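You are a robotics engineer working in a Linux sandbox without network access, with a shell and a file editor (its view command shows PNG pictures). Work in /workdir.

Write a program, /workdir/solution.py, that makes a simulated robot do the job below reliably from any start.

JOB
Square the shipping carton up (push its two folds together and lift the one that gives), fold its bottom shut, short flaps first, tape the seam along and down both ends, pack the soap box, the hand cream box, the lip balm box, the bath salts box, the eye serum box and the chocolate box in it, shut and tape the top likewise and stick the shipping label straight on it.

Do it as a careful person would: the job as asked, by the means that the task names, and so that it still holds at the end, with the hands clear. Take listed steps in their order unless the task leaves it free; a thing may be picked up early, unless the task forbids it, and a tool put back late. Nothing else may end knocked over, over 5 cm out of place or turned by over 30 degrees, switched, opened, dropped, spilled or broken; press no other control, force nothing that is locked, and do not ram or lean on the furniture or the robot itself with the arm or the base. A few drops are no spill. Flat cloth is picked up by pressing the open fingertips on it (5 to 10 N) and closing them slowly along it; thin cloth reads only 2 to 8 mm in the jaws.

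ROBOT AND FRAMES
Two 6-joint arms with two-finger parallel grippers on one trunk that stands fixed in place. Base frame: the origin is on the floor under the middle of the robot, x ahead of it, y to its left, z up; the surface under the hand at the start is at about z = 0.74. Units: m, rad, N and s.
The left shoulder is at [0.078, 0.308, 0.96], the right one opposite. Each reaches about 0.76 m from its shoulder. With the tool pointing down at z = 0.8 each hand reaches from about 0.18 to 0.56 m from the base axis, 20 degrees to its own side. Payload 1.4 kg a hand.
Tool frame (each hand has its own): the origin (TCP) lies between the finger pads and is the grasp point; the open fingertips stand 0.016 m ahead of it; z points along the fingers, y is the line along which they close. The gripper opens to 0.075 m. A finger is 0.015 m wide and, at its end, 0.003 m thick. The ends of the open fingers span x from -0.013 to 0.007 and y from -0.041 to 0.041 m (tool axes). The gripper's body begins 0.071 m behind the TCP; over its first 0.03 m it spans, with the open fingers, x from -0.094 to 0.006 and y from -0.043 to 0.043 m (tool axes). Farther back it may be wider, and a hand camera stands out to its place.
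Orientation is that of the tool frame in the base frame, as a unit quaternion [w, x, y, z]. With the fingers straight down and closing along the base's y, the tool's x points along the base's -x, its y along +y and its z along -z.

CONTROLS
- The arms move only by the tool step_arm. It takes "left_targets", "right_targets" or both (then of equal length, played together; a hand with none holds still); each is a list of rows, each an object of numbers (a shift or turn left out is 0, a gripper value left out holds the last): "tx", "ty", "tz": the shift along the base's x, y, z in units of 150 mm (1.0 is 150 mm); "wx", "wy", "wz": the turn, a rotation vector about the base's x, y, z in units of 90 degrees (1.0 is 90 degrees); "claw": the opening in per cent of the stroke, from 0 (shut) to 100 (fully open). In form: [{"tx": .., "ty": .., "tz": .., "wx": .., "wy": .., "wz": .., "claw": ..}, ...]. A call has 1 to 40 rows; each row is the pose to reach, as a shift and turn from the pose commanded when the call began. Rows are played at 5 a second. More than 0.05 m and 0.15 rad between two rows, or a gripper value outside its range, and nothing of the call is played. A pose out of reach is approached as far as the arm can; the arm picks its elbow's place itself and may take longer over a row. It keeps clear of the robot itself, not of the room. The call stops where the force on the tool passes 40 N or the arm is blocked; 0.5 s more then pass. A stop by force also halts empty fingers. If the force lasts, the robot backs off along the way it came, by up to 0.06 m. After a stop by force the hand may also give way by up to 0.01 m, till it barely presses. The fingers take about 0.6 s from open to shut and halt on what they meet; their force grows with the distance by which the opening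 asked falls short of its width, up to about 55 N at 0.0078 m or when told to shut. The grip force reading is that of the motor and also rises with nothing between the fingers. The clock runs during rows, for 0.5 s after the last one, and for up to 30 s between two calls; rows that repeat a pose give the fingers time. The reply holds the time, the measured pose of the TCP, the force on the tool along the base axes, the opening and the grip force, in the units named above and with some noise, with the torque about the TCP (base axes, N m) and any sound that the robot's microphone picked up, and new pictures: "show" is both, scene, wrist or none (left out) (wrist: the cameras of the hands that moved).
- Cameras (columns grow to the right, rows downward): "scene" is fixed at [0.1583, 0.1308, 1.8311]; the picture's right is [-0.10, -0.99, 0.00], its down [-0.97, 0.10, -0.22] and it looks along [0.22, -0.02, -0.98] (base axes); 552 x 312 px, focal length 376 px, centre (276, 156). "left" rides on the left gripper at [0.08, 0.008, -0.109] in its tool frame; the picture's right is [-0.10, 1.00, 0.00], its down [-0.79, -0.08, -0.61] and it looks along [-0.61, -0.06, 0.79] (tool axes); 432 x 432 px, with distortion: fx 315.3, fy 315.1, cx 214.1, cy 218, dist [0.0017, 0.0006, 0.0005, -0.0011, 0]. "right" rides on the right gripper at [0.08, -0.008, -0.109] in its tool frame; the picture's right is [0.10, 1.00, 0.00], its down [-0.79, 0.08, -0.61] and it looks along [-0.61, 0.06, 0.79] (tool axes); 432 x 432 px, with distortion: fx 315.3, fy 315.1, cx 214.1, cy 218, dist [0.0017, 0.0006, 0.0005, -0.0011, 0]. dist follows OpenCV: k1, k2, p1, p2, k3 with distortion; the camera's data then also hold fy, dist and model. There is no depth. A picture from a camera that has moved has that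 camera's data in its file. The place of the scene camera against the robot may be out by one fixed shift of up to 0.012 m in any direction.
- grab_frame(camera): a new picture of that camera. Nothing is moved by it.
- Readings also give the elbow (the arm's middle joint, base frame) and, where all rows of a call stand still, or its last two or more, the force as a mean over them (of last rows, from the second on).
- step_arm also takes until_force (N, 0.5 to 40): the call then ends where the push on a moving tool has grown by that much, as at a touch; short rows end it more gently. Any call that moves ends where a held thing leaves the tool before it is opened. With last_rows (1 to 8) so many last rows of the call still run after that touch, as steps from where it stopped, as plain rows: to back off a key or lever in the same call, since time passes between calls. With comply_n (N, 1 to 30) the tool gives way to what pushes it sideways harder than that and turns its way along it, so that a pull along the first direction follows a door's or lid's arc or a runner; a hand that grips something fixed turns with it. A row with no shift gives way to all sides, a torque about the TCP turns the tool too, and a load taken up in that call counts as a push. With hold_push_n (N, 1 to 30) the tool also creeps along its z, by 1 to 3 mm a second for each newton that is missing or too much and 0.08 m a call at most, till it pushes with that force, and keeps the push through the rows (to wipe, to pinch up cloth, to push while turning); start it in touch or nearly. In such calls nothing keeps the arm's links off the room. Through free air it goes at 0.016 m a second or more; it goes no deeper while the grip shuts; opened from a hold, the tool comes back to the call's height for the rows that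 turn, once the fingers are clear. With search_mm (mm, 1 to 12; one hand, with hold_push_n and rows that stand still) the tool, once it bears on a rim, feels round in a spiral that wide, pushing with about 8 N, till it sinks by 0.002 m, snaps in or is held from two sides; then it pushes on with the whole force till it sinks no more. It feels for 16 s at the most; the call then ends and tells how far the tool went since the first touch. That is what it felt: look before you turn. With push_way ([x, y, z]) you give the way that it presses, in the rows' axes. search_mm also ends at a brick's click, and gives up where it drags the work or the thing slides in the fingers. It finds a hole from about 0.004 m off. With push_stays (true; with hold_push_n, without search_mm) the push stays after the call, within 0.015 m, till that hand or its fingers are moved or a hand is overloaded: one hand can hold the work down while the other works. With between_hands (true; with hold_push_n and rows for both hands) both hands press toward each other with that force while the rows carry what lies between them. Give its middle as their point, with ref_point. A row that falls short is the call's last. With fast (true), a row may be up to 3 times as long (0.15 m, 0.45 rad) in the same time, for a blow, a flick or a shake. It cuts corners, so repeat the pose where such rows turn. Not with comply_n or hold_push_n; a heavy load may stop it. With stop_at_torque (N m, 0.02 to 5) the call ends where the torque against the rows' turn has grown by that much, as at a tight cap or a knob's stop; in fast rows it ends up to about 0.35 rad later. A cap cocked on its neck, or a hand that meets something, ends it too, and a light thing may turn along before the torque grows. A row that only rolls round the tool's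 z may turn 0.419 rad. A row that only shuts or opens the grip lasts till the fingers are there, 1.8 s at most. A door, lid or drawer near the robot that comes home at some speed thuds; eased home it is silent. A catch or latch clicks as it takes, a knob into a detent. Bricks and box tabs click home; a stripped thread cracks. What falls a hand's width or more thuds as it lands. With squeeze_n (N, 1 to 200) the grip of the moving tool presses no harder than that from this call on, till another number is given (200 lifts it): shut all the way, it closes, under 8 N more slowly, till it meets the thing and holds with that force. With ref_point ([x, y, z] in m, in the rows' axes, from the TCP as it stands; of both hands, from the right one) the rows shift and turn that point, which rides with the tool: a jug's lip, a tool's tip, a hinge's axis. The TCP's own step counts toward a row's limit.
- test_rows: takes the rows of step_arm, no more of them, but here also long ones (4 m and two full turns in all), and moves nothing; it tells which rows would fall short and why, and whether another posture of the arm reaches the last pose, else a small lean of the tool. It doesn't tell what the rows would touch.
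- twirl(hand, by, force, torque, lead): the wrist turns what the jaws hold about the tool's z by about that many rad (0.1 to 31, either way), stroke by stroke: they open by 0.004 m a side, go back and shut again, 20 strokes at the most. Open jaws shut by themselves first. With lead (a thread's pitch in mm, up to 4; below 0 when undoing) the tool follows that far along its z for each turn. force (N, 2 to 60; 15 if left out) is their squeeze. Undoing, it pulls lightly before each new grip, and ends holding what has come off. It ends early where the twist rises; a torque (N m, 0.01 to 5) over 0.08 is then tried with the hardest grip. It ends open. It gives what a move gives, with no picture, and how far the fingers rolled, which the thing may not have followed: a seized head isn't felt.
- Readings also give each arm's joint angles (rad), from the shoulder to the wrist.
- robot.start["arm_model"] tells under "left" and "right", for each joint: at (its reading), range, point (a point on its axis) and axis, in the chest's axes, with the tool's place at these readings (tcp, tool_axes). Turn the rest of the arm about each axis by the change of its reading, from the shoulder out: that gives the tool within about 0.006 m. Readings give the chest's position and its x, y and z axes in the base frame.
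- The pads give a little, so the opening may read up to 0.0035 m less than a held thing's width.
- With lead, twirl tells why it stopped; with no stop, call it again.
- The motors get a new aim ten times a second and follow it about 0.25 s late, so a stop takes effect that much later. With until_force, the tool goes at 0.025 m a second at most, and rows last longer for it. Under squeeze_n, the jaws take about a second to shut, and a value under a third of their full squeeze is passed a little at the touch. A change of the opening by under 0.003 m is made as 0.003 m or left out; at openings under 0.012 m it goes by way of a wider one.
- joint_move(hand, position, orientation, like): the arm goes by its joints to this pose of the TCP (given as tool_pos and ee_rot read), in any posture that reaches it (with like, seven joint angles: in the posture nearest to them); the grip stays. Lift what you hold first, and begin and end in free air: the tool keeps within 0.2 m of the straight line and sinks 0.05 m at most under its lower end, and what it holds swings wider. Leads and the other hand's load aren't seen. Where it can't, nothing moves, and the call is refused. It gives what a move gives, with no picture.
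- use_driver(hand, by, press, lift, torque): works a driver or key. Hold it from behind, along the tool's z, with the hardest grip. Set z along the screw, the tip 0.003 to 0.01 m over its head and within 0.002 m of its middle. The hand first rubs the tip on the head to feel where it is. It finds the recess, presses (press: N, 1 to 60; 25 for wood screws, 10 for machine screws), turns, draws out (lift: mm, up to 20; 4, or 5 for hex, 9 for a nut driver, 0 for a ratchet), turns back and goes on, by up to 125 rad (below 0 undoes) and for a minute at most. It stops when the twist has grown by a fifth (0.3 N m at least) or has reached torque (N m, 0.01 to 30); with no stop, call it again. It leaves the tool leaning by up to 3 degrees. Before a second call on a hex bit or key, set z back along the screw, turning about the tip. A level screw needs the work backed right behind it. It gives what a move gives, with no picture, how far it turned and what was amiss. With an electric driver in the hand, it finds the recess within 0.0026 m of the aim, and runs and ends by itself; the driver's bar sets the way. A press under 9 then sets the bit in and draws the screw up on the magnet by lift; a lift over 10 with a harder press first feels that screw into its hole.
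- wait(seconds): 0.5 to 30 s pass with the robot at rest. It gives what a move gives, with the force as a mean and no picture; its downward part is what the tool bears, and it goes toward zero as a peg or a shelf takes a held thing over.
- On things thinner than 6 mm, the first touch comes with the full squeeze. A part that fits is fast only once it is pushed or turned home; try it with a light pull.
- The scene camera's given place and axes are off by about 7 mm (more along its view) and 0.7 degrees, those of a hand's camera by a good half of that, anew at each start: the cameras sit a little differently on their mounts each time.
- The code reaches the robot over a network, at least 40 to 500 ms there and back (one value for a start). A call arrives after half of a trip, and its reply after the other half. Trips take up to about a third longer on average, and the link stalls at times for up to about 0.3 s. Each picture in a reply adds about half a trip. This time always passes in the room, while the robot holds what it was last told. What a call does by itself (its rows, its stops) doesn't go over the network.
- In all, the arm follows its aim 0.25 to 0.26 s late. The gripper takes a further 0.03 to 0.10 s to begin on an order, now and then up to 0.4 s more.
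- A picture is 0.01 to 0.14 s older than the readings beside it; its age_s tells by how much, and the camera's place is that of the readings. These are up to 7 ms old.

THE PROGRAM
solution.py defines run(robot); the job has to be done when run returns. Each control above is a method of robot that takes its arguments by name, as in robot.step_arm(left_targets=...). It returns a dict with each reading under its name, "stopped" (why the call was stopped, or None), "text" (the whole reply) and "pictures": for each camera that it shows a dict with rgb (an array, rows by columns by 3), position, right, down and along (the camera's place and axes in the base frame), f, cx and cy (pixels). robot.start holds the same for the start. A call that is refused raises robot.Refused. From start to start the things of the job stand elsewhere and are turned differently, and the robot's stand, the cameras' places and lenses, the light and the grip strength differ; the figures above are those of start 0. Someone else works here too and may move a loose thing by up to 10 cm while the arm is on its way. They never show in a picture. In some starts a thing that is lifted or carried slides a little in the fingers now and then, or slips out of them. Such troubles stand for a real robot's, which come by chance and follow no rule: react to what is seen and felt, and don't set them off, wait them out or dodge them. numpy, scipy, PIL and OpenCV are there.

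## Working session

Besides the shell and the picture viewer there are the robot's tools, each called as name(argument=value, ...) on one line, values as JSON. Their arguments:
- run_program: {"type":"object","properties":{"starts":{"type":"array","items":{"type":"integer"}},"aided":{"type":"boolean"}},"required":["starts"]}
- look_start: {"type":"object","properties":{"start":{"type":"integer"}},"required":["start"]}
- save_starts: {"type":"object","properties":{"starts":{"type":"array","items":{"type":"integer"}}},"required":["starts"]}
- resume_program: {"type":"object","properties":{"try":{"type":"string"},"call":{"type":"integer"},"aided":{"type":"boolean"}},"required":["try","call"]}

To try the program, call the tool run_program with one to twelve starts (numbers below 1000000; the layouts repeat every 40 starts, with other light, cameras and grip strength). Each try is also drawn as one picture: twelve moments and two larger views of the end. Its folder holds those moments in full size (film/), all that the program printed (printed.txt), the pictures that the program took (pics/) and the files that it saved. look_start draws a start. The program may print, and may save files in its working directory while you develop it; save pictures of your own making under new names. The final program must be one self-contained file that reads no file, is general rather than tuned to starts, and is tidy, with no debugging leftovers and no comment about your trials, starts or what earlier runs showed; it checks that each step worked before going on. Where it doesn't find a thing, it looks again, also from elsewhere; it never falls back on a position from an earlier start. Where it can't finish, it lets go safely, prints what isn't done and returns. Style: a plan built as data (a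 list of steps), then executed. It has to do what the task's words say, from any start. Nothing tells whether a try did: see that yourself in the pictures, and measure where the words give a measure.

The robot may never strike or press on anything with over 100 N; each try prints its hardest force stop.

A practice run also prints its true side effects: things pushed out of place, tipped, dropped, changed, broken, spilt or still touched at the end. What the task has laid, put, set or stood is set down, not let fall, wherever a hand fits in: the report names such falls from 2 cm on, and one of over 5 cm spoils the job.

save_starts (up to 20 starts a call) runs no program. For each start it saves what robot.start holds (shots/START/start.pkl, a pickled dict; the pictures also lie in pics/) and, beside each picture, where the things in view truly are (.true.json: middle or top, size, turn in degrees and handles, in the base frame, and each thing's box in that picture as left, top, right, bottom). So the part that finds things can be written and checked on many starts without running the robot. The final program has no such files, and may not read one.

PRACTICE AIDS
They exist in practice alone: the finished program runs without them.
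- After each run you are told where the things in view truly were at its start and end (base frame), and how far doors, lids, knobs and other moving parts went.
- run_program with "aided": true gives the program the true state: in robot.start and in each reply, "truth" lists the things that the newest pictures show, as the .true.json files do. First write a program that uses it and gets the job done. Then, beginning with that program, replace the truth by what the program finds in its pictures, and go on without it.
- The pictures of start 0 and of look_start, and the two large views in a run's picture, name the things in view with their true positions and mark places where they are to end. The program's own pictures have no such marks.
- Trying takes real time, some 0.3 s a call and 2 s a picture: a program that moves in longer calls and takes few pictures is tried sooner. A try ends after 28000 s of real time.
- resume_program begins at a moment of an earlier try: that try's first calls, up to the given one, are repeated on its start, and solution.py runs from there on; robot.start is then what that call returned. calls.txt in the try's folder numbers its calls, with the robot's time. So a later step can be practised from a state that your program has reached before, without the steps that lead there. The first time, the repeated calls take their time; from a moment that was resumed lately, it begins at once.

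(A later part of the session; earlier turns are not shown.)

```bash
cd /workdir; cat src/c_vision.py src/d_things.py
```

```text
# ---------------------------------------------------------------- seeing

Colour = namedtuple("Colour", "hue width weakest strongest")
Fit = namedtuple("Fit", "x share count")
CORNERS = np.array([(i, j, k) for i in (0, 1) for j in (0, 1) for k in (0, 1)], float)


def block(low, high):
    return V(*low) + CORNERS * (V(*high) - V(*low))


class View:
    """A hand camera's picture, with hue and saturation taken against the grey of hand and table."""

    def __init__(self, picture, arm, q, claimed):
        self.arm, self.q = arm, q
        p, R = claimed
        axes = Rotation.from_matrix(np.array([picture[k] for k in ("right", "down", "along")]).T).as_matrix()
        self.mount = R.T @ (V(*picture["position"]) - p), R.T @ axes
        self.focal, self.centre = V(picture["f"], picture.get("fy", picture["f"])), V(picture["cx"], picture["cy"])
        logs = np.log(cv2.GaussianBlur(picture["rgb"].astype(np.float32), (0, 0), 0.7) + 6)
        self.light = np.exp(logs.mean(-1)) - 6
        chroma = logs[..., ::2] - logs[..., 1:2]
        grey = np.median(chroma[-32:].reshape(-1, 2), 0) + V(-0.015, 0.015)
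        plain = (np.linalg.norm(chroma - grey, axis=-1) < 0.08) & (self.light > 100)
        if plain.sum() > 3000:
            grey = np.median(chroma[plain], 0)
        chroma -= grey
        self.saturation = np.linalg.norm(chroma, axis=-1)
        self.hue = np.degrees(np.arctan2(chroma[..., 1], chroma[..., 0]))

    def camera(self, error=None):
        error = self.arm.error if error is None else error
        p, R = self.arm.pose(self.q, error)
        return p + R @ (self.mount[0] + error[12:15]), R @ rotation(error[15:18]) @ self.mount[1]

    def project(self, points, camera=None):
        position, axes = camera or self.camera()
        local = (points - position) @ axes
        return local[..., :2] / np.maximum(local[..., 2:], 0.02) * self.focal + self.centre

    def on_level(self, pixel, z):
        """Where the ray through this pixel meets that height."""
        position, axes = self.camera()
        ray = axes @ np.r_[(pixel - self.centre) / self.focal, 1]
        return position + ray * (z - position[2]) / min(ray[2], -0.05)

    def masked(self, image):
        """The image with NaN where the open fingers hide the view."""
        image = image.astype(np.float32)
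        if self.arm.shade is not None:
            image[self.arm.shade] = np.nan
        return image

    def showing(self, colour):
        """For each pixel, from 0 to 1, whether it has this colour."""
        off = np.abs(wrap(self.hue - colour.hue))
        return self.masked(ramp(off, 1.3 * colour.width, 0.7 * colour.width)
                           * ramp(self.saturation, 0.5 * colour.weakest, 1.5 * colour.weakest)
                           * ramp(self.saturation, 1.1 * colour.strongest, 0.9 * colour.strongest))

    def showing_pale(self, colour):
        """The same, with the patches next to it that are so bright that their colour is washed out."""
        image = self.showing(colour)
        around = cv2.medianBlur(np.uint8(np.clip(self.light, 0, 255)), 121)
        near = cv2.dilate(cv2.erode(np.uint8(image > 0.5), np.ones((3, 3))), np.ones((35, 35)))
        return np.maximum(image, np.float32(near * ramp(self.light - around, 10, 30) * ramp(self.light, 205, 225)))

    def sample(self, image, points):
        """The image's values where these points show; NaN where they are not in view."""
        pixels = self.project(np.reshape(points, (-1, 1, 3))).astype(np.float32)
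        return cv2.remap(image, pixels, None, cv2.INTER_LINEAR, borderValue=np.nan)[:, 0]


def raster(solids, shape, scale=1.0):
    """The silhouette of projected convex solids."""
    mask = np.zeros(shape, np.uint8)
    for corners in np.round(((np.clip(solids, -4000, 4000) + 0.5) * scale - 0.5) * 16).astype(np.int32):
        cv2.fillConvexPoly(mask, cv2.convexHull(corners), 1, shift=4)
    return mask


def between(solids, samples):
    k, i, j = samples[:, :3].astype(int).T
    return mix(solids[k, i], solids[k, j], samples[:, 3:4])


def outline(solids, shape, gap):
    """Samples along a silhouette; each is a solid, two of its corners, a share, and the outward normal."""
    samples = [np.zeros((0, 6))]
    for k, corners in enumerate(solids):
        hull = cv2.convexHull(corners.astype(np.float32), returnPoints=False)[:, 0]
        for i, j in zip(hull, np.roll(hull, -1)):
            way = corners[j] - corners[i]
            count = int(np.linalg.norm(way) / gap)
            if 0 < count < 500:
                normal = unit(V(way[1], -way[0]))
                normal *= np.sign(normal @ (corners[i] - corners.mean(0)) + 1e-9)
                samples.append(np.c_[np.tile([k, i, j], (count, 1)), (np.arange(count) + 0.5) / count,
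                                     np.tile(normal, (count, 1))])
    samples = np.vstack(samples)
    pixels = between(solids, samples)
    samples = samples[((pixels > 4) & (pixels < V(*shape[::-1]) - 5)).all(1)]
    outside = np.round(between(solids, samples) + 1.6 * samples[:, 4:]).astype(int)
    return samples[raster(solids, shape)[outside[:, 1], outside[:, 0]] == 0]


def edges(image, pixels, normals, reach):
    """Along each normal: how far off the best step out of the colour is, whether there is one, and whether in view."""
    if not len(pixels):
        return np.zeros(0), np.zeros(0, bool), np.zeros(0, bool)
    width, size = 3, 2 * reach + 1
    ways = np.arange(-reach - width, reach + width + 1)
    places = (pixels[:, None] + ways[None, :, None] * normals[:, None]).astype(np.float32)
    values = cv2.remap(image, places, None, cv2.INTER_LINEAR, borderValue=np.nan)
    steps = sum(values[:, width - k:width - k + size] - values[:, width + k:width + k + size]
                for k in range(1, width + 1)) / width
    in_view, steps, rows = ~np.isnan(steps[:, reach]), np.nan_to_num(steps), np.arange(len(pixels))
    best = (steps * (1 - 0.3 * np.abs(np.arange(size) - reach) / reach)).argmax(1)
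    around = np.clip(best[:, None] + np.arange(-2, 3), 0, size - 1)
    weights = np.maximum(steps[rows[:, None], around] - 0.5 * steps[rows, best][:, None], 0) + 1e-9
    return (around * weights).sum(1) / weights.sum(1) - reach, steps[rows, best] > 0.45, in_view


def fit_outline(x, mean, spread, scene, images, reaches, gap=7, more=lambda x: np.zeros(0)):
    """Fit x so that the solids scene(x), projected into each image, have that image's outline.

    mean and spread are the prior; more(x) gives further misses, in pixels.
    """
    x, share, count = V(*x), 0.0, 0
    for reach in reaches:
        found, in_view = [], 0
        for solids, image in zip(scene(x), images):
            samples = outline(solids, image.shape, gap)
            pixels, normals = between(solids, samples), samples[:, 4:]
            offsets, good, seen = edges(image, pixels, normals, reach)
            found.append((samples[good], ((pixels * normals).sum(1) + offsets)[good]))
            in_view += seen.sum()

        def misses(at):
            return np.concatenate([(between(solids, samples) * samples[:, 4:]).sum(1) - goal
                                   for solids, (samples, goal) in zip(scene(at), found)] + [more(at)])

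        miss, scale, change = misses(x), max(1.0, reach / 4), np.zeros(len(x))
        J = np.stack([(misses(x + 1e-3 * way) - miss) * 1e3 for way in np.diag(spread)], 1)
        for _ in range(6):
            weights = 0.25 / (scale + (miss + J @ change) ** 2 / scale) ** 2
            weights[len(miss) - len(more(x)):] = 0.5
            change = -np.linalg.solve(J.T @ (weights[:, None] * J) + np.eye(len(x)),
                                      J.T @ (weights * miss) + (x - mean) / spread)
        x = x + change * spread
        count = int((np.abs(miss + J @ change) < 2.5).sum())
        share = count / max(in_view, 1)
    return Fit(x, share, count)


def fit_area(seeds, steps, scene, images):
    """The x, near the best of the seeds, whose silhouette covers most of the colour and least else."""
    gains = [cv2.resize(np.nan_to_num(2 * image - 1), None, fx=0.25, fy=0.25, interpolation=cv2.INTER_AREA)
             for image in images]

    def score(x):
        return sum((gain * raster(solids, gain.shape, 0.25)).sum() for solids, gain in zip(scene(x), gains))

    x = max((V(*seed) for seed in seeds), key=score)
    ways = [way for way in np.vstack([np.diag(steps), -np.diag(steps)]) if way.any()]
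    best = score(x)
    for scale in (1, 0.5, 0.25, 0.125):
        for _ in range(12):
            before = best
            for way in ways:
                trial = score(x + scale * way)
                if trial > best:
                    x, best = x + scale * way, trial
            if best == before:
                break
    return x


def blobs(views, images, z, region, least=60):
    """Middles, at this height, of the biggest patches of a colour within (x0, x1, y0, y1)."""
    found = []
    for view, image in zip(views, images):
        _, _, stats, middles = cv2.connectedComponentsWithStats((image > 0.5).astype(np.uint8))
        for area, middle in zip(stats[1:, cv2.CC_STAT_AREA], middles[1:]):
            if area > least:
                x, y, _ = view.on_level(middle, z)
                if region[0] < x < region[1] and region[2] < y < region[3]:
                    found.append((area, x, y))
    return [(x, y) for _, x, y in sorted(found, reverse=True)[:5]]


def locate(views, images, solids, seeds, steps, spread, mean=None, gap=5):
    """Fit the parameters of solids(x) to these images, coarsely from the seeds and then finely."""
    if not len(seeds):
        return Fit(None, 0.0, 0)
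    cameras = [view.camera() for view in views]

    def scene(x):
        shape = solids(x)
        return [view.project(shape, camera) for view, camera in zip(views, cameras)]

    x = fit_area(seeds, steps, scene, images)
    return fit_outline(x, x if mean is None else mean, V(*spread), scene, images, (12, 8, 5, 4), gap)


def fingertips(views):
    """What the open fingers hide in these views, and the pixels of their two tips."""
    brightest = np.max([view.light for view in views], 0)
    _, labels = cv2.connectedComponents((brightest < 0.62 * np.median(brightest[:150])).astype(np.uint8))
    shade = np.isin(labels, [labels[310, 70], labels[310, 370], labels[420, 216]]) & (labels > 0)
    p, R = views[0].arm.pose(views[0].q)
    tips = []
    for column, row in views[0].project(FINGERTIPS @ R.T + p).astype(int):
        rows, columns = np.nonzero(shade[row - 28:row + 28, column - 25:column + 25])
        if not len(rows) or rows.min() == 0:
            raise Trouble("the fingertips do not stand out in the pictures")
        tips.append((column - 25 + columns[rows < rows.min() + 3].mean(), row - 28 + rows.min()))
    return cv2.dilate(shade.astype(np.uint8), np.ones((9, 9))) > 0, np.array(tips)


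def gap(points, solid):
    """How far the nearest of the points is from a solid, seen from above; below zero inside it."""
    hull = cv2.convexHull(np.float32(solid[:, :2] * 1000))
    return -max(cv2.pointPolygonTest(hull, (1000 * float(p[0]), 1000 * float(p[1])), True) for p in points) / 1000


# ---------------------------------------------------------------- the things

CARD = Colour(-58, 16, 0.19, 0.62)
FINGERTIPS = np.array([(0.005, -0.039, 0.016), (0.005, 0.039, 0.016)])
CARD_THICKNESS = 0.0035


def flat_panel(y0, y1, z0, z1, half):
    corners = block((-half, y0, TABLE), (half, y1, TABLE + CARD_THICKNESS))
    corners[:, 2] += np.where(CORNERS[:, 1] > 0, z1, z0)
    return corners


# The flat carton: each wall, and the same again with its two flaps.  Its folds are at y = -0.185 and 0.185.
FLAT = np.array([flat_panel(y0 + inset, y1 - inset, z0, z1, half)
                 for y0, y1, z0, z1, flaps in ((-0.035, 0.185, 0, 0, 0.1235), (-0.185, -0.035, 0.005, 0, 0.1192),
                                               (0.035, 0.185, 0.006, 0.0035, 0.1192),
                                               (-0.185, 0.035, 0.006, 0.006, 0.1235))
                 for inset, half in ((-0.001, 0.048), (0.0028, flaps))])


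def find_flat(views):
    images = [view.showing(CARD) for view in views]
    seeds = [(x, y, yaw) for x, y in blobs(views, images, TABLE, (0.15, 0.7, -0.4, 0.4), 1500)
             for yaw in (-45, -20, 0, 20, 45)]
    return locate(views, images, lambda x: Place(*x).carry(FLAT), seeds, (0.03, 0.03, 10), (0.05, 0.05, 20), gap=7)


def fit_arms(views, flat):
    """Both arms' errors and the flat carton's place, from its outline in all these views."""
    arms = {view.arm.name: view.arm for view in views}
    size, tips = len(ERROR_SPREAD), {}
    for hand, arm in arms.items():
        arm.error = np.zeros(size)
        own = [view for view in views if view.arm is arm]
        arm.shade, pixels = fingertips(own)
        tips[hand] = own[0], pixels

    def error(x, hand):
        return x[3:].reshape(2, size)[HANDS.index(hand)]

    def scene(x):
        shape = Place(*x[:3]).carry(FLAT)
        return [view.project(shape, view.camera(error(x, view.arm.name))) for view in views]

    def other_misses(x):
        """The fingertips have to show where they do, and straight ahead the TCP is about where it is read."""
        misses = []
        for hand, (view, pixels) in tips.items():
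            arm = arms[hand]
            p, R = arm.pose(view.q, error(x, hand))
            misses += list(view.project(FINGERTIPS @ R.T + p, view.camera(error(x, hand))) - pixels)
            misses.append((arm.pose(AHEAD, error(x, hand))[0] - arm.chain(AHEAD)[0]) / 0.002)
        return np.concatenate(misses)

    mean = np.r_[flat[:3], np.zeros(2 * size)]
    fit = fit_outline(mean, mean, np.r_[0.1, 0.1, 30, ERROR_SPREAD, ERROR_SPREAD], scene,
                      [view.showing(CARD) for view in views], (50, 40, 25, 15, 8, 5, 4), more=other_misses)
    for hand, arm in arms.items():
        arm.error = error(fit.x, hand)
    return fit


# The standing carton in its own axes: y runs along the seam, the far side is at +x.
HALF_LENGTH, HALF_WIDTH = 0.11, 0.075
HINGE_BOTTOM_UP, HINGE_TOP_UP = 0.912, 0.840
Carton = namedtuple("Carton", "place skew flaps lying", defaults=[False])


def carton_solids(x, hinge, lying=False):
    """Walls and upper flaps for x: place, skew, and how far the left, right, far and near flaps lean in."""
    along, across = V(0, 1, 0), Rz(x[3]) @ V(1, 0, 0)
    sides = ((HALF_LENGTH * along, across, HALF_WIDTH, 0.071), (-HALF_LENGTH * along, -across, HALF_WIDTH, 0.071),
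             (HALF_WIDTH * across, -along, HALF_LENGTH, 0.075), (-HALF_WIDTH * across, along, HALF_LENGTH, 0.075))
    u, v, w = CORNERS.T[:, :, None]
    solids = []
    for (middle, way, half, length), lean in zip(sides, x[4:]):
        out, middle = V(-way[1], way[0], 0), middle + hinge * UP
        solids.append(middle + (2 * u - 1) * (half + 0.002) * way + v * CARD_THICKNESS * out + w * (TABLE - hinge) * UP)
        rise, face = cosd(lean) * UP - sind(lean) * out, cosd(lean) * out + sind(lean) * UP
        solids.append(middle + (2 * u - 1) * (half - 0.0028) * way + v * CARD_THICKNESS * face + w * length * rise)
    if hinge == HINGE_TOP_UP:
        solids.append(block((-HALF_WIDTH, -HALF_LENGTH, TABLE), (HALF_WIDTH, HALF_LENGTH, TABLE + CARD_THICKNESS)))
    solids = np.array(solids)
    if lying:
        solids = (solids - 0.8635 * UP) @ Ry(90) + (TABLE + HALF_WIDTH * across[0] + CARD_THICKNESS) * UP
    return Place(*x[:3]).carry(solids)


def find_carton(views, hinge, expected, far=False):
    """The opened carton, looked for near where and how it is expected, or else far around."""
    images = [view.showing(CARD) for view in views]
    mean = V(*expected.place[:3], expected.skew, *expected.flaps)
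    shifts, turns = ((-0.1, -0.05, 0, 0.05, 0.1), (-60, -30, 0, 30, 60, 90)) if far else ((0,), (0,))
    seeds = [mean + V(x, y, yaw, 0, 0, 0, 0, 0) for x in shifts for y in shifts for yaw in turns]
    return locate(views, images, lambda x: carton_solids(x, hinge, expected.lying), seeds,
                  (0.015, 0.015, 8, 0, 0, 0, 0, 0), (0.02, 0.02, 15, 5, 12, 12, 12, 12))


Box = namedtuple("Box", "name length width height colour")
BOXES = [Box("soap box", 0.078, 0.052, 0.028, Colour(11, 24, 0.075, 0.45)),
         Box("hand cream box", 0.095, 0.040, 0.030, Colour(-131, 20, 0.13, 2)),
         Box("lip balm box", 0.072, 0.030, 0.024, Colour(-83, 11, 0.3, 2)),
         Box("bath salts box", 0.075, 0.050, 0.032, Colour(61, 20, 0.13, 2)),
         Box("eye serum box", 0.085, 0.032, 0.032, Colour(139, 18, 0.14, 2)),
         Box("chocolate box", 0.085, 0.054, 0.022, Colour(5, 16, 0.36, 3))]


def box_solid(box):
    return block((-box.length / 2, -box.width / 2, 0), (box.length / 2, box.width / 2, box.height))


def find_box(views, box, region, raised=0):
    """Place of a box that lies flat within (x0, x1, y0, y1), with its length along its own x."""
    images = [view.showing_pale(box.colour) for view in views]
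    floor = TABLE + raised
    solid = box_solid(box)[None] + floor * UP
    seeds = [(x, y, yaw) for x, y in blobs(views, images, floor + 0.7 * box.height, region)
             for yaw in range(-75, 91, 15)]
    return locate(views, images, lambda x: Place(*x).carry(solid), seeds, (0.008, 0.008, 8), (0.02, 0.02, 20), gap=4)


def disc(x, y, radius, z):
    angles = np.arange(8) * math.pi / 4
    return np.c_[x + radius * np.cos(angles), y + radius * np.sin(angles), np.full(8, z)]


# The tape gun in its own axes, as it lies on its side: x runs from the butt to the roller.
GUN_BLUE = Colour(134, 18, 0.22, 2)
GUN_LEVEL = 0.766
GUN_HANDLE, GUN_HUB = block((-0.152, -0.028, 0.7515), (-0.025, -0.008, 0.7825)), disc(0.035, 0.011, 0.0368, 0.7914)
GUN_ROLL = np.vstack([disc(0.035, 0.011, 0.06, z) for z in (TABLE, 0.792)])
GUN_NOSE = block((0.05, -0.062, TABLE), (0.155, -0.012, 0.792))
ROLLER, BUTT, GUN_MIDDLE = V(0.142, -0.049, 0), V(-0.153, -0.018, 0), V(0.01, 0, 0)
ROLLER_RADIUS, GUN_WEIGHT = 0.012, 4.3


def find_gun(views, region):
    images = [view.showing(GUN_BLUE) for view in views]
    solids = np.array([GUN_HANDLE, GUN_HUB])
    seeds = [(*(V(x, y, 0) - Rz(yaw) @ solid.mean(0))[:2], yaw) for x, y in blobs(views, images, 0.785, region, 300)
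             for solid in solids for yaw in range(-110, 61, 10)]
    return locate(views, images, lambda x: Place(*x).carry(solids), seeds, (0.01, 0.01, 5), (0.02, 0.02, 20))


LABEL_LEVEL = 0.815
LABEL = block((-0.057, -0.038, 0), (0.057, 0.038, 0.0001))
FEEDER = block((-0.06, -0.055, TABLE), (0.085, 0.055, LABEL_LEVEL))


def whiteness(view, level):
    """Plain and nearly as bright as the brightest of the points at this level."""
    plain = view.saturation < 0.14
    top = np.percentile(view.light[plain], level)
    return view.masked(ramp(view.light, 0.74 * top, 0.9 * top) * plain)


def find_label(views, region, z=LABEL_LEVEL):
    images = []
    for view in views:
        white = whiteness(view, 99)
        images.append(view.masked(cv2.morphologyEx(np.nan_to_num(white), cv2.MORPH_CLOSE, np.ones((9, 9)))))
    seeds = [(x, y, yaw) for x, y in blobs(views, images, z, region, 500) for yaw in range(-60, 61, 15)]
    solid = LABEL[None] + z * UP
    return locate(views, images, lambda x: Place(*x).carry(solid), seeds, (0.01, 0.01, 6), (0.02, 0.02, 20))
```

```bash
cd /workdir; cat src/e_job.py src/f_fold.py
```

```text
# ---------------------------------------------------------------- looking over the bench

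# Camera places and wrist rolls that together tell an arm's errors apart; y is for the left arm.
CALIBRATION_VIEWS = [((0.30, 0.28, 1.08), 35), ((0.46, 0.35, 1.10), 100), ((0.45, 0.35, 1.03), -100),
                     ((0.24, 0.43, 1.08), -100), ((0.20, 0.21, 1.21), -100)]
BOX_REGION, GUN_REGION = (0.15, 0.78, 0.05, 0.66), (0.15, 0.7, -0.6, 0.0)


class Job:
    """The robot, and what is known of the things."""

    def __init__(self, robot):
        self.rig = Rig(robot)
        self.flat = self.carton = self.label = self.gun = self.gun_home = self.spot = self.bench = self.grasp = None
        self.hinge = HINGE_BOTTOM_UP
        self.boxes = {}


class Grasp(namedtuple("Grasp", "axes at level")):
    """The tool's axes and TCP in a thing's own axes, and the height of their origin when it lies on the table."""

    def aim(self, point, axes, ref=ZERO, force=ZERO, weight=GUN_WEIGHT):
        """The thing has these axes, and its point ref stands at this point and pushes with this force."""
        target = aim(point, axes @ self.axes, force, self.axes.T @ (ref - self.at))
        return target._replace(wrench=target.wrench + weight * np.r_[UP, np.cross(axes @ (GUN_MIDDLE - self.at), UP)])

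    def lying(self, place, up=0, weight=0):
        return self.aim(place(*self.at) + (self.level + up) * UP, place.axes, self.at, weight=weight)


def look(rig, **gazes):
    """A picture from each hand, given its camera's place, what to look at, and the wrist's roll."""
    rig.swing(**{hand: rig.arms[hand].gaze(*gaze) for hand, gaze in gazes.items()})
    return [rig.view(hand) for hand in gazes]


def mirrored(hand, point):
    return V(point[0], SIDE[hand] * point[1], point[2])


def around(place, reach):
    return place.x - reach, place.x + reach, place.y - reach, place.y + reach


def found(fit, count, share=0.6):
    return fit.count >= count and fit.share >= share


def look_for_flat(job):
    rig = job.rig
    rig.swing(**{hand: rig.home(hand) for hand in HANDS})
    views = [rig.view(hand) for hand in HANDS]
    for y in (0.1, -0.15, None):
        fit = find_flat(views)
        if found(fit, 30, 0.12):
            job.flat = Place(fit.x[0], fit.x[1], wrap(fit.x[2], 180))
            return views
        if y is not None:
            views = look(rig, **{hand: (mirrored(hand, (0.28, 0.25, 1.15)), V(0.42, y, TABLE)) for hand in HANDS})
    raise Trouble("the flat carton is not to be seen")


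def calibrate(job):
    views = look_for_flat(job)
    for stations in zip(CALIBRATION_VIEWS, CALIBRATION_VIEWS[::-1]):
        views += look(job.rig, **{hand: (mirrored(hand, eye), job.flat(z=TABLE), roll)
                                  for hand, (eye, roll) in zip(HANDS, stations)})
    fit = fit_arms(views, job.flat)
    if not found(fit, 500, 0.85):
        raise Trouble("the views of the flat carton do not agree")
    job.flat = Place(*fit.x[:3])


def take_stock(job):
    """Find the boxes, the tape gun and the label, and choose where to work."""
    middle, left, right = job.flat(0.02, 0, TABLE), [], []
    for back, aside, ahead in ((0.2, 0, -0.07), (0.17, -0.1, 0.08), (0.25, 0.08, 0), (0.1, 0, 0.12), (0.2, -0.05, -0.15)):
        targets = {"left": middle + V(ahead, 0.33, 0), "right": middle + V(ahead / 2 - 0.02, -0.37, 0.03)}
        views = look(job.rig, **{hand: (target + V(ahead / -2 - back, SIDE[hand] * aside, 0.36), target)
                                 for hand, target in targets.items()})
        left.append(views[0])
        right.append(views[1])
        if len(left) < 2:
            continue
        boxes = {box.name: find_box(left, box, BOX_REGION) for box in BOXES}
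        gun, label = find_gun(right, GUN_REGION), find_label(right, GUN_REGION)
        if all(found(fit, 30) for fit in (*boxes.values(), gun, label)):
            break
    else:
        raise Trouble("not all the things are to be seen")
    job.boxes = {name: Place(*fit.x[:2], wrap(fit.x[2], 180)) for name, fit in boxes.items()}
    job.gun = job.gun_home = Place(*gun.x)
    job.label = Place(*label.x)
    xs, ys, _, _ = np.transpose(list(job.boxes.values()))
    job.bench = max(xs.min(), 0.31), xs.max(), max(ys.max(), min(ys.mean() + 0.17, 0.5))
    nearest = min(place.y for place in job.boxes.values() if place.x < 0.55)
    job.spot = Place(0.412, np.clip(max(nearest - 0.245, job.gun.y + 0.29), 0.035, 0.095), 15)


def look_at_carton(job, flaps=None, hands=HANDS):
    """Find the carton anew.  Each flap may lean as flaps tells, or still about as it did."""
    old, views = job.carton, []
    leans = [[new, mix(was, new, 0.25)][:1 + (abs(new - was) > 20)] for was, new in zip(old.flaps, flaps or old.flaps)]
    guesses = [old._replace(flaps=guess) for guess in itertools.product(*leans)]
    for back, aside, height, roll in ((0.17, 0.21, 0.33, -60), (0.1, 0.26, 0.27, -35), (0.21, 0.17, 0.39, -50)):
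        target = old.place(z=job.hinge - 0.04)
        views += look(job.rig, **{hand: (target + mirrored(hand, (-back, aside, height)), target, roll) for hand in hands})
        if len(views) < 2:
            continue
        for far in (False, True):
            fits = [find_carton(views, job.hinge, guess, far) for guess in guesses]
            fit = max(fits, key=lambda fit: fit.share + 0.08 * (fit is fits[0]))
            if found(fit, 120, 0.62):
                job.carton = Carton(Place(*fit.x[:2], wrap(fit.x[2], 180)), fit.x[3], tuple(fit.x[4:]), old.lying)
                return views
    raise Trouble("the carton does not stand as it should")


def watch_carton(job):
    """Follow the carton with the right camera, while the left hand is at work."""
    target = job.spot(0, -0.03, job.hinge - 0.04)
    fit = find_carton(look(job.rig, right=(target + V(-0.14, -0.27, 0.33), target, -50)), job.hinge, job.carton)
    if found(fit, 70, 0.62):
        job.carton = job.carton._replace(place=Place(*fit.x[:3]))
    else:
        look_at_carton(job, hands=["right"])


# ---------------------------------------------------------------- making up the carton

FOLD = 0.185


def slant(hand, yaw, pitch, lean, roll=0):
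    """Fingers pointing down, but ahead by pitch and towards the other hand by lean."""
    return Rz(yaw) @ Ry(-pitch) @ Rx(-SIDE[hand] * lean) @ Rz(SIDE[hand] * roll) @ DOWN


def both(pose, **extra):
    """A stage in which each hand has the aim pose(hand, side)."""
    return {hand: pose(hand, SIDE[hand]) for hand in HANDS} | extra


def shut(stage):
    return {hand: stage[hand]._replace(claw=0) for hand in HANDS if hand in stage}


def make_room(job, grip):
    """Nudge aside what lies so near a fold that a slanted finger would land on it."""
    flat, stages = job.flat, [{}, {"step": 0.008}, {"step": 0.006}, {}, {"step": 0.03}]
    things = {"left": [job.boxes[box.name].carry(box_solid(box)) for box in BOXES],
              "right": [job.gun.carry(GUN_ROLL), job.gun.carry(GUN_HANDLE)]}
    for hand, room in (("left", 0.054), ("right", 0.04)):
        side, R = SIDE[hand], slant(hand, flat.yaw, 18, -12)
        lane = [flat(grip + x, side * (FOLD + y)) for x in (-0.018, 0, 0.015, 0.03) for y in np.arange(0, room, 0.004)]
        if min(gap(lane, thing) for thing in things[hand]) < 0:
            for stage, (y, z) in zip(stages, ((-0.008, 0.78), (-0.008, 0.757), (room, 0.755), (0.01, 0.757), (0.01, 0.83))):
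                stage[hand] = aim(flat(grip, side * (FOLD + y), z), R)
    if stages[0]:
        job.rig.swing(**{hand: target.shifted(0.07 * UP) for hand, target in shut(stages[0]).items()})
        job.rig.move(*stages, step=0.02)


def folding_spot(job):
    return job.spot._replace(y=max(job.spot.y, job.gun.y + 0.215))


def square_up(job):
    """Push the folds together, lift the one that gives, open the sleeve past square and lay it on its long wall."""
    if job.carton:
        look_for_flat(job)
    rig, flat, goal = job.rig, job.flat, Place(0.425, folding_spot(job).y, 0)
    grip = np.clip(0.31 - min(flat(0, FOLD)[0], flat(0, -FOLD)[0]), -0.015, 0.025)
    job.carton = Carton(goal, 0, (0, 0, 0, 0), True)
    make_room(job, grip)
    start = {"left": slant("left", flat.yaw, 15, 35), "right": slant("right", flat.yaw, 20, 6)}

    def beside(z, **extra):
        return both(lambda hand, side: aim(flat(grip, side * (FOLD + 0.013), z), start[hand]), **extra)

    rig.swing(**shut(beside(0.85)))
    rig.move(beside(0.76, step=0.025), beside(0.73, step=0.005))
    floor = {hand: rig.point(hand)[2] for hand in HANDS}
    if max(floor.values()) > TABLE + 0.01:
        raise Trouble("a finger did not get down to the table")

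    def push(force, lift, down, out=0, **extra):
        left = flat(grip, FOLD + 0.002 + out, floor["left"] + lift)
        right = flat(grip, -FOLD - 0.002 - out, floor["right"] + 0.001)
        way = unit(right - left)
        return {"left": aim(left, start["left"], force * way - down * UP),
                "right": aim(right, start["right"], -force * way - UP), **extra}

    def opened(front, end, force, step=0.015, out=0, up=0):
        """The front wall and the right end wall rise by these angles from the corner that stays on the table."""
        share = ramp(max(front + end, 2 * end), 35, 150)
        corner = Place(*flat(grip, -0.035)[:2], flat.yaw).towards(Place(*goal(grip, -0.112)[:2], 0), share)
        left = corner(0, 0.2215 * cosd(front) + out, floor["left"] + 0.2215 * sind(front) + up)
        right = corner(0, -0.151 * cosd(end) - out, floor["right"] + 0.149 * sind(end) + up / 3)
        way = force * unit(right - left)
        return {"left": aim(left, slant("left", corner.yaw, 15 - 5 * share, 35 + 10 * share), way),
                "right": aim(right, slant("right", corner.yaw, 20 - 10 * share, 6 + 39 * share), -way), "step": step}

    rig.move(push(0, 0.003, 0, 0.011), push(3, 0.002, 0), push(3, 0, 5, hold=2))
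    rig.move(push(21, 0, 3, hold=2), push(21, 0.022, 0, step=0.006, hold=2), opened(11, 4, 21, 0.008),
             opened(11, 12, 15, 0.008), opened(10, 25, 11, 0.008), opened(15, 42, 7))
    rig.move(opened(27, 58, 5), opened(38, 78, 5), opened(42, 93, 6), opened(42, 93, 8))
    rig.wait(10)
    rig.move(opened(42, 93, 5), opened(30, 90, 3), opened(18, 87, 1), opened(7, 86, 0, out=0.006),
             opened(7, 86, 0, out=0.03), opened(7, 86, 0, 0.03, out=0.05, up=0.22))


def is_square(job):
    look_at_carton(job)
    return abs(job.carton.skew) < 20


def flap_pinch(job, place, hand, side, roll, lean, rise=90, bend=None):
    """A pinch on the far or the near long flap, with the carton's open end risen so far from the level."""
    half, skew = (HINGE_BOTTOM_UP + 0.075 - TABLE) / 2, job.carton.skew
    body = place.axes @ Ry(rise - 90)
    flap = Ry(-side * job.carton.flaps[side < 0:][2] if bend is None else bend)
    middle = place(z=TABLE + half * sind(rise) + (HALF_WIDTH + CARD_THICKNESS) * cosd(rise))
    hinge = side * (HALF_WIDTH + 0.002) * Rz(skew)[:, 0] + (job.hinge - TABLE - half) * UP
    return aim(middle + body @ (hinge + flap @ V(0, 0, 0.056)), body @ flap @ slant(hand, 0, 0, lean, roll), ref=ZERO)


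def backed(target, by, claw=None):
    return target.shifted(-by * target.R[:, 2])._replace(claw=claw)


def carry_by_flap(job, ways, path):
    """Take the pinch that suits the arms best, and follow path(way) with it."""
    rig = job.rig
    way = max(ways, key=lambda way: min(rig.arms[way[0]].margin(backed(target, 0.02)) for target in path(way)))
    hand, (first, *further) = way[0], path(way)
    rig.swing(**{other: rig.home(other) for other in HANDS} | {hand: backed(first, 0.065, STROKE)})
    rig.go(hand, first, step=0.02)
    rig.move({hand: further[0]._replace(claw=0), "hold": 4})
    if rig.opening(hand) < 0.0008:
        raise Trouble("the flap is not between the fingers")
    rig.go(hand, *further[1:], step=0.015)
    rig.grip(hand, 0.04)
    rig.go(hand, backed(further[-1], 0.07), step=0.02)


def stand_up(job):
    """Pinch the upper bottom flap of the lying sleeve, and tip the sleeve up by it."""
    place, goal = job.carton.place, folding_spot(job)

    def path(way):
        bent = flap_pinch(job, place, *way, 0, 30)
        return [bent.shifted(-0.016 * UP), bent] + [
            flap_pinch(job, place.towards(goal, ramp(rise, 25, 90)), *way, rise, 5).shifted(lift * UP)
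            for rise, lift in ((25, 0.02), (40, 0.035), (60, 0.035), (75, 0.03), (90, 0.025), (90, 0.01), (90, 0.001))]

    if job.carton.lying:
        carry_by_flap(job, itertools.product(HANDS, [1], [-90], (25, 35)), path)
        job.carton = job.carton._replace(place=goal, lying=False)
    else:
        haul(job, goal)


def is_at(job, goal):
    return job.carton.place.distance(goal) < 0.015 and abs(job.carton.place.yaw - goal.yaw) < 5


def haul(job, goal):
    """Slide the standing carton to the goal by one of its upright long flaps."""
    def path(way):
        return [flap_pinch(job, place.towards(goal, share), *way).shifted(lift * UP)
                for share, lift in ((0, 0), (0, 0), (0.1, 0.003), (0.5, 0.003), (0.9, 0.003), (1, 0))]

    place = job.carton.place
    if not is_at(job, goal):
        carry_by_flap(job, itertools.product(HANDS, (1, -1), (-90, 90), (5, 25)), path)
        job.carton = job.carton._replace(place=goal)


def ready_to_fold(job):
    look_at_carton(job)
    return not job.carton.lying and is_at(job, folding_spot(job))


def fold_short_flaps(job):
    """Fold both short flaps in well past level and hold them there, so that they stay about level."""
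    rig, place = job.rig, job.carton.place

    def pressed(angle, force, out=0, up=0, **extra):
        def pose(hand, side):
            rise, face = V(0, -side * sind(angle), cosd(angle)), V(0, side * cosd(angle), sind(angle))
            point = place(*(V(0, side * HALF_LENGTH, job.hinge + up) + 0.052 * rise + (0.008 + out) * face))
            R = slant(hand, place.yaw, 25 - 0.08 * max(angle, 0), np.interp(angle, (0, 90, 135), (45, 35, 27)))
            return aim(point, R, -force * place.axes @ (face if angle > 0 else V(0, side, 0)))
        return both(pose, **extra)

    if min(job.carton.flaps[:2]) < -15:
        outside = both(lambda hand, side: pressed(-80, 0, 0.015)[hand].shifted(0.03 * side * place.axes[:, 1]))
        rig.swing(**shut(both(lambda hand, side: outside[hand].shifted(0.09 * UP))))
        rig.move(outside | {"step": 0.02}, pressed(-80, 0, 0.015), pressed(-70, 8, hold=2), pressed(-50, 8), pressed(-25, 6))
    else:
        rig.swing(**shut(pressed(0, 0, 0.07, 0.03)))
        rig.move(pressed(0, 0, 0.02, step=0.03), pressed(0, 0))
    rig.move(*(pressed(angle, 6) for angle in (0, 30, 60, 90, 115, 135)))
    rig.wait(12)
    rig.move(*(pressed(angle, 0) for angle in (110, 80, 50, 20)), pressed(0, 0, 0.05, 0.05), step=0.02)


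def short_flaps_down(job):
    look_at_carton(job, (85, 85) + job.carton.flaps[2:])
    return min(job.carton.flaps[:2]) > 60


def fold_long_flaps(job):
    """Crease the near flap and then the far one; each time the other hand keeps the carton from sliding."""
    rig, place, hinge = job.rig, job.carton.place, job.hinge

    def flap(hand, angle, across=0, down=0, out=0, up=0, aside=0):
        def by_angle(*values):
            return np.interp(angle, (0, 55, 90), values)

        side = SIDE[hand]
        rise, face = V(-side * sind(angle), 0, cosd(angle)), V(side * cosd(angle), 0, sind(angle))
        point = V(side * HALF_WIDTH, side * aside, hinge + up) + by_angle(0.058, 0.054, 0.048) * rise + (0.01 + out) * face
        if hand == "left":
            R = slant(hand, place.yaw, by_angle(18, 10, 10) + 60 * aside, by_angle(52, 48, 40), -25)
        else:
            R = slant(hand, place.yaw, by_angle(50, 45, 35), by_angle(35, 30, 20))
        return aim(place(*point), R, place.axes @ V(-side * across, 0, -down))

    def flaps(far, near, across=0, down_far=0, down_near=0, **where):
        return {"left": flap("left", far, across, down_far, **where), "right": flap("right", near, across, down_near, **where)}

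    def wall(across=0, out=0, up=0):
        return aim(place(-HALF_WIDTH - 0.008 - out, 0, hinge + up - 0.02), slant("right", place.yaw, 45, 35, 35),
                   place.axes @ V(across, 0, 0))

    def hooked(angle, force=0, out=0):
        """The flat of the left fingers lies across the far flap's edge, so that it cannot slip over it."""
        share, rise, face = ramp(angle, 40, 62), Ry(-angle) @ UP, Ry(-max(angle, 48)) @ V(1, 0, 0)
        point = place(*(V(HALF_WIDTH, -0.01, hinge) + mix(0.075, 0.057, share) * rise + (0.005 + out) * face))
        R = slant("left", place.yaw, np.interp(angle, (30, 90), (35, 12)), 45, -90)
        return {"left": aim(point, R, -force * place.axes @ face, mix(V(-0.005, -0.01, -0.024), TIP, share)),
                "right": wall(force * face[0])}

    def is_shut(hand):
        x, _, z = place.axes.T @ (rig.point(hand) - place(z=hinge))
        return SIDE[hand] * x > -0.003 and z < 0.014

    rig.swing(**shut(flaps(0, 0, out=0.02, up=0.05, aside=0.17)))
    rig.move(flaps(0, 0, out=0.025, up=0.012, aside=0.12) | {"step": 0.03}, flaps(0, 0, out=0.025, up=0.012) | {"step": 0.025},
             flaps(0, 0), flaps(5, 5, 5), flaps(22, 25, 7.5, 2, 3), flaps(22, 55, 5, 2, 7), flaps(18, 88, 1, 1, 8),
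             flaps(15, 88, 0, 0, 10))
    rig.wait(5)
    near_shut = is_shut("right")
    rig.move(flaps(12, 88), flaps(12, 60), flaps(0, 45, out=0.015), step=0.015)
    for more in (0, 2, 4):
        rig.move(hooked(0, 0, 0.02) | {"right": wall(0, 0.02, 0.05)}, {"right": wall(0, 0.015)}, hooked(0), step=0.015)
        rig.move(hooked(10, 7), hooked(28, 8), hooked(42, 8), hooked(52, 11 + more) | {"hold": 3},
                 hooked(62, 11 + more) | {"hold": 2}, hooked(75, 10), hooked(88, 12), may_stop=True)
        rig.wait(5)
        far_shut = is_shut("left")
        rig.move(hooked(88), hooked(65) | {"right": wall(0, 0.015)}, hooked(45, 0, 0.015) | {"right": wall(0, 0.02, 0.03)})
        if far_shut:
            break
    rig.move({"left": hooked(45, 0, 0.03)["left"].shifted(V(0, 0.12, 0.04)), "right": wall(0, 0.03, 0.1)}, step=0.03)
    look_at_carton(job, (85, 85, 50, 50))
    if not (near_shut and far_shut):
        raise Trouble("a long flap did not go down")
```

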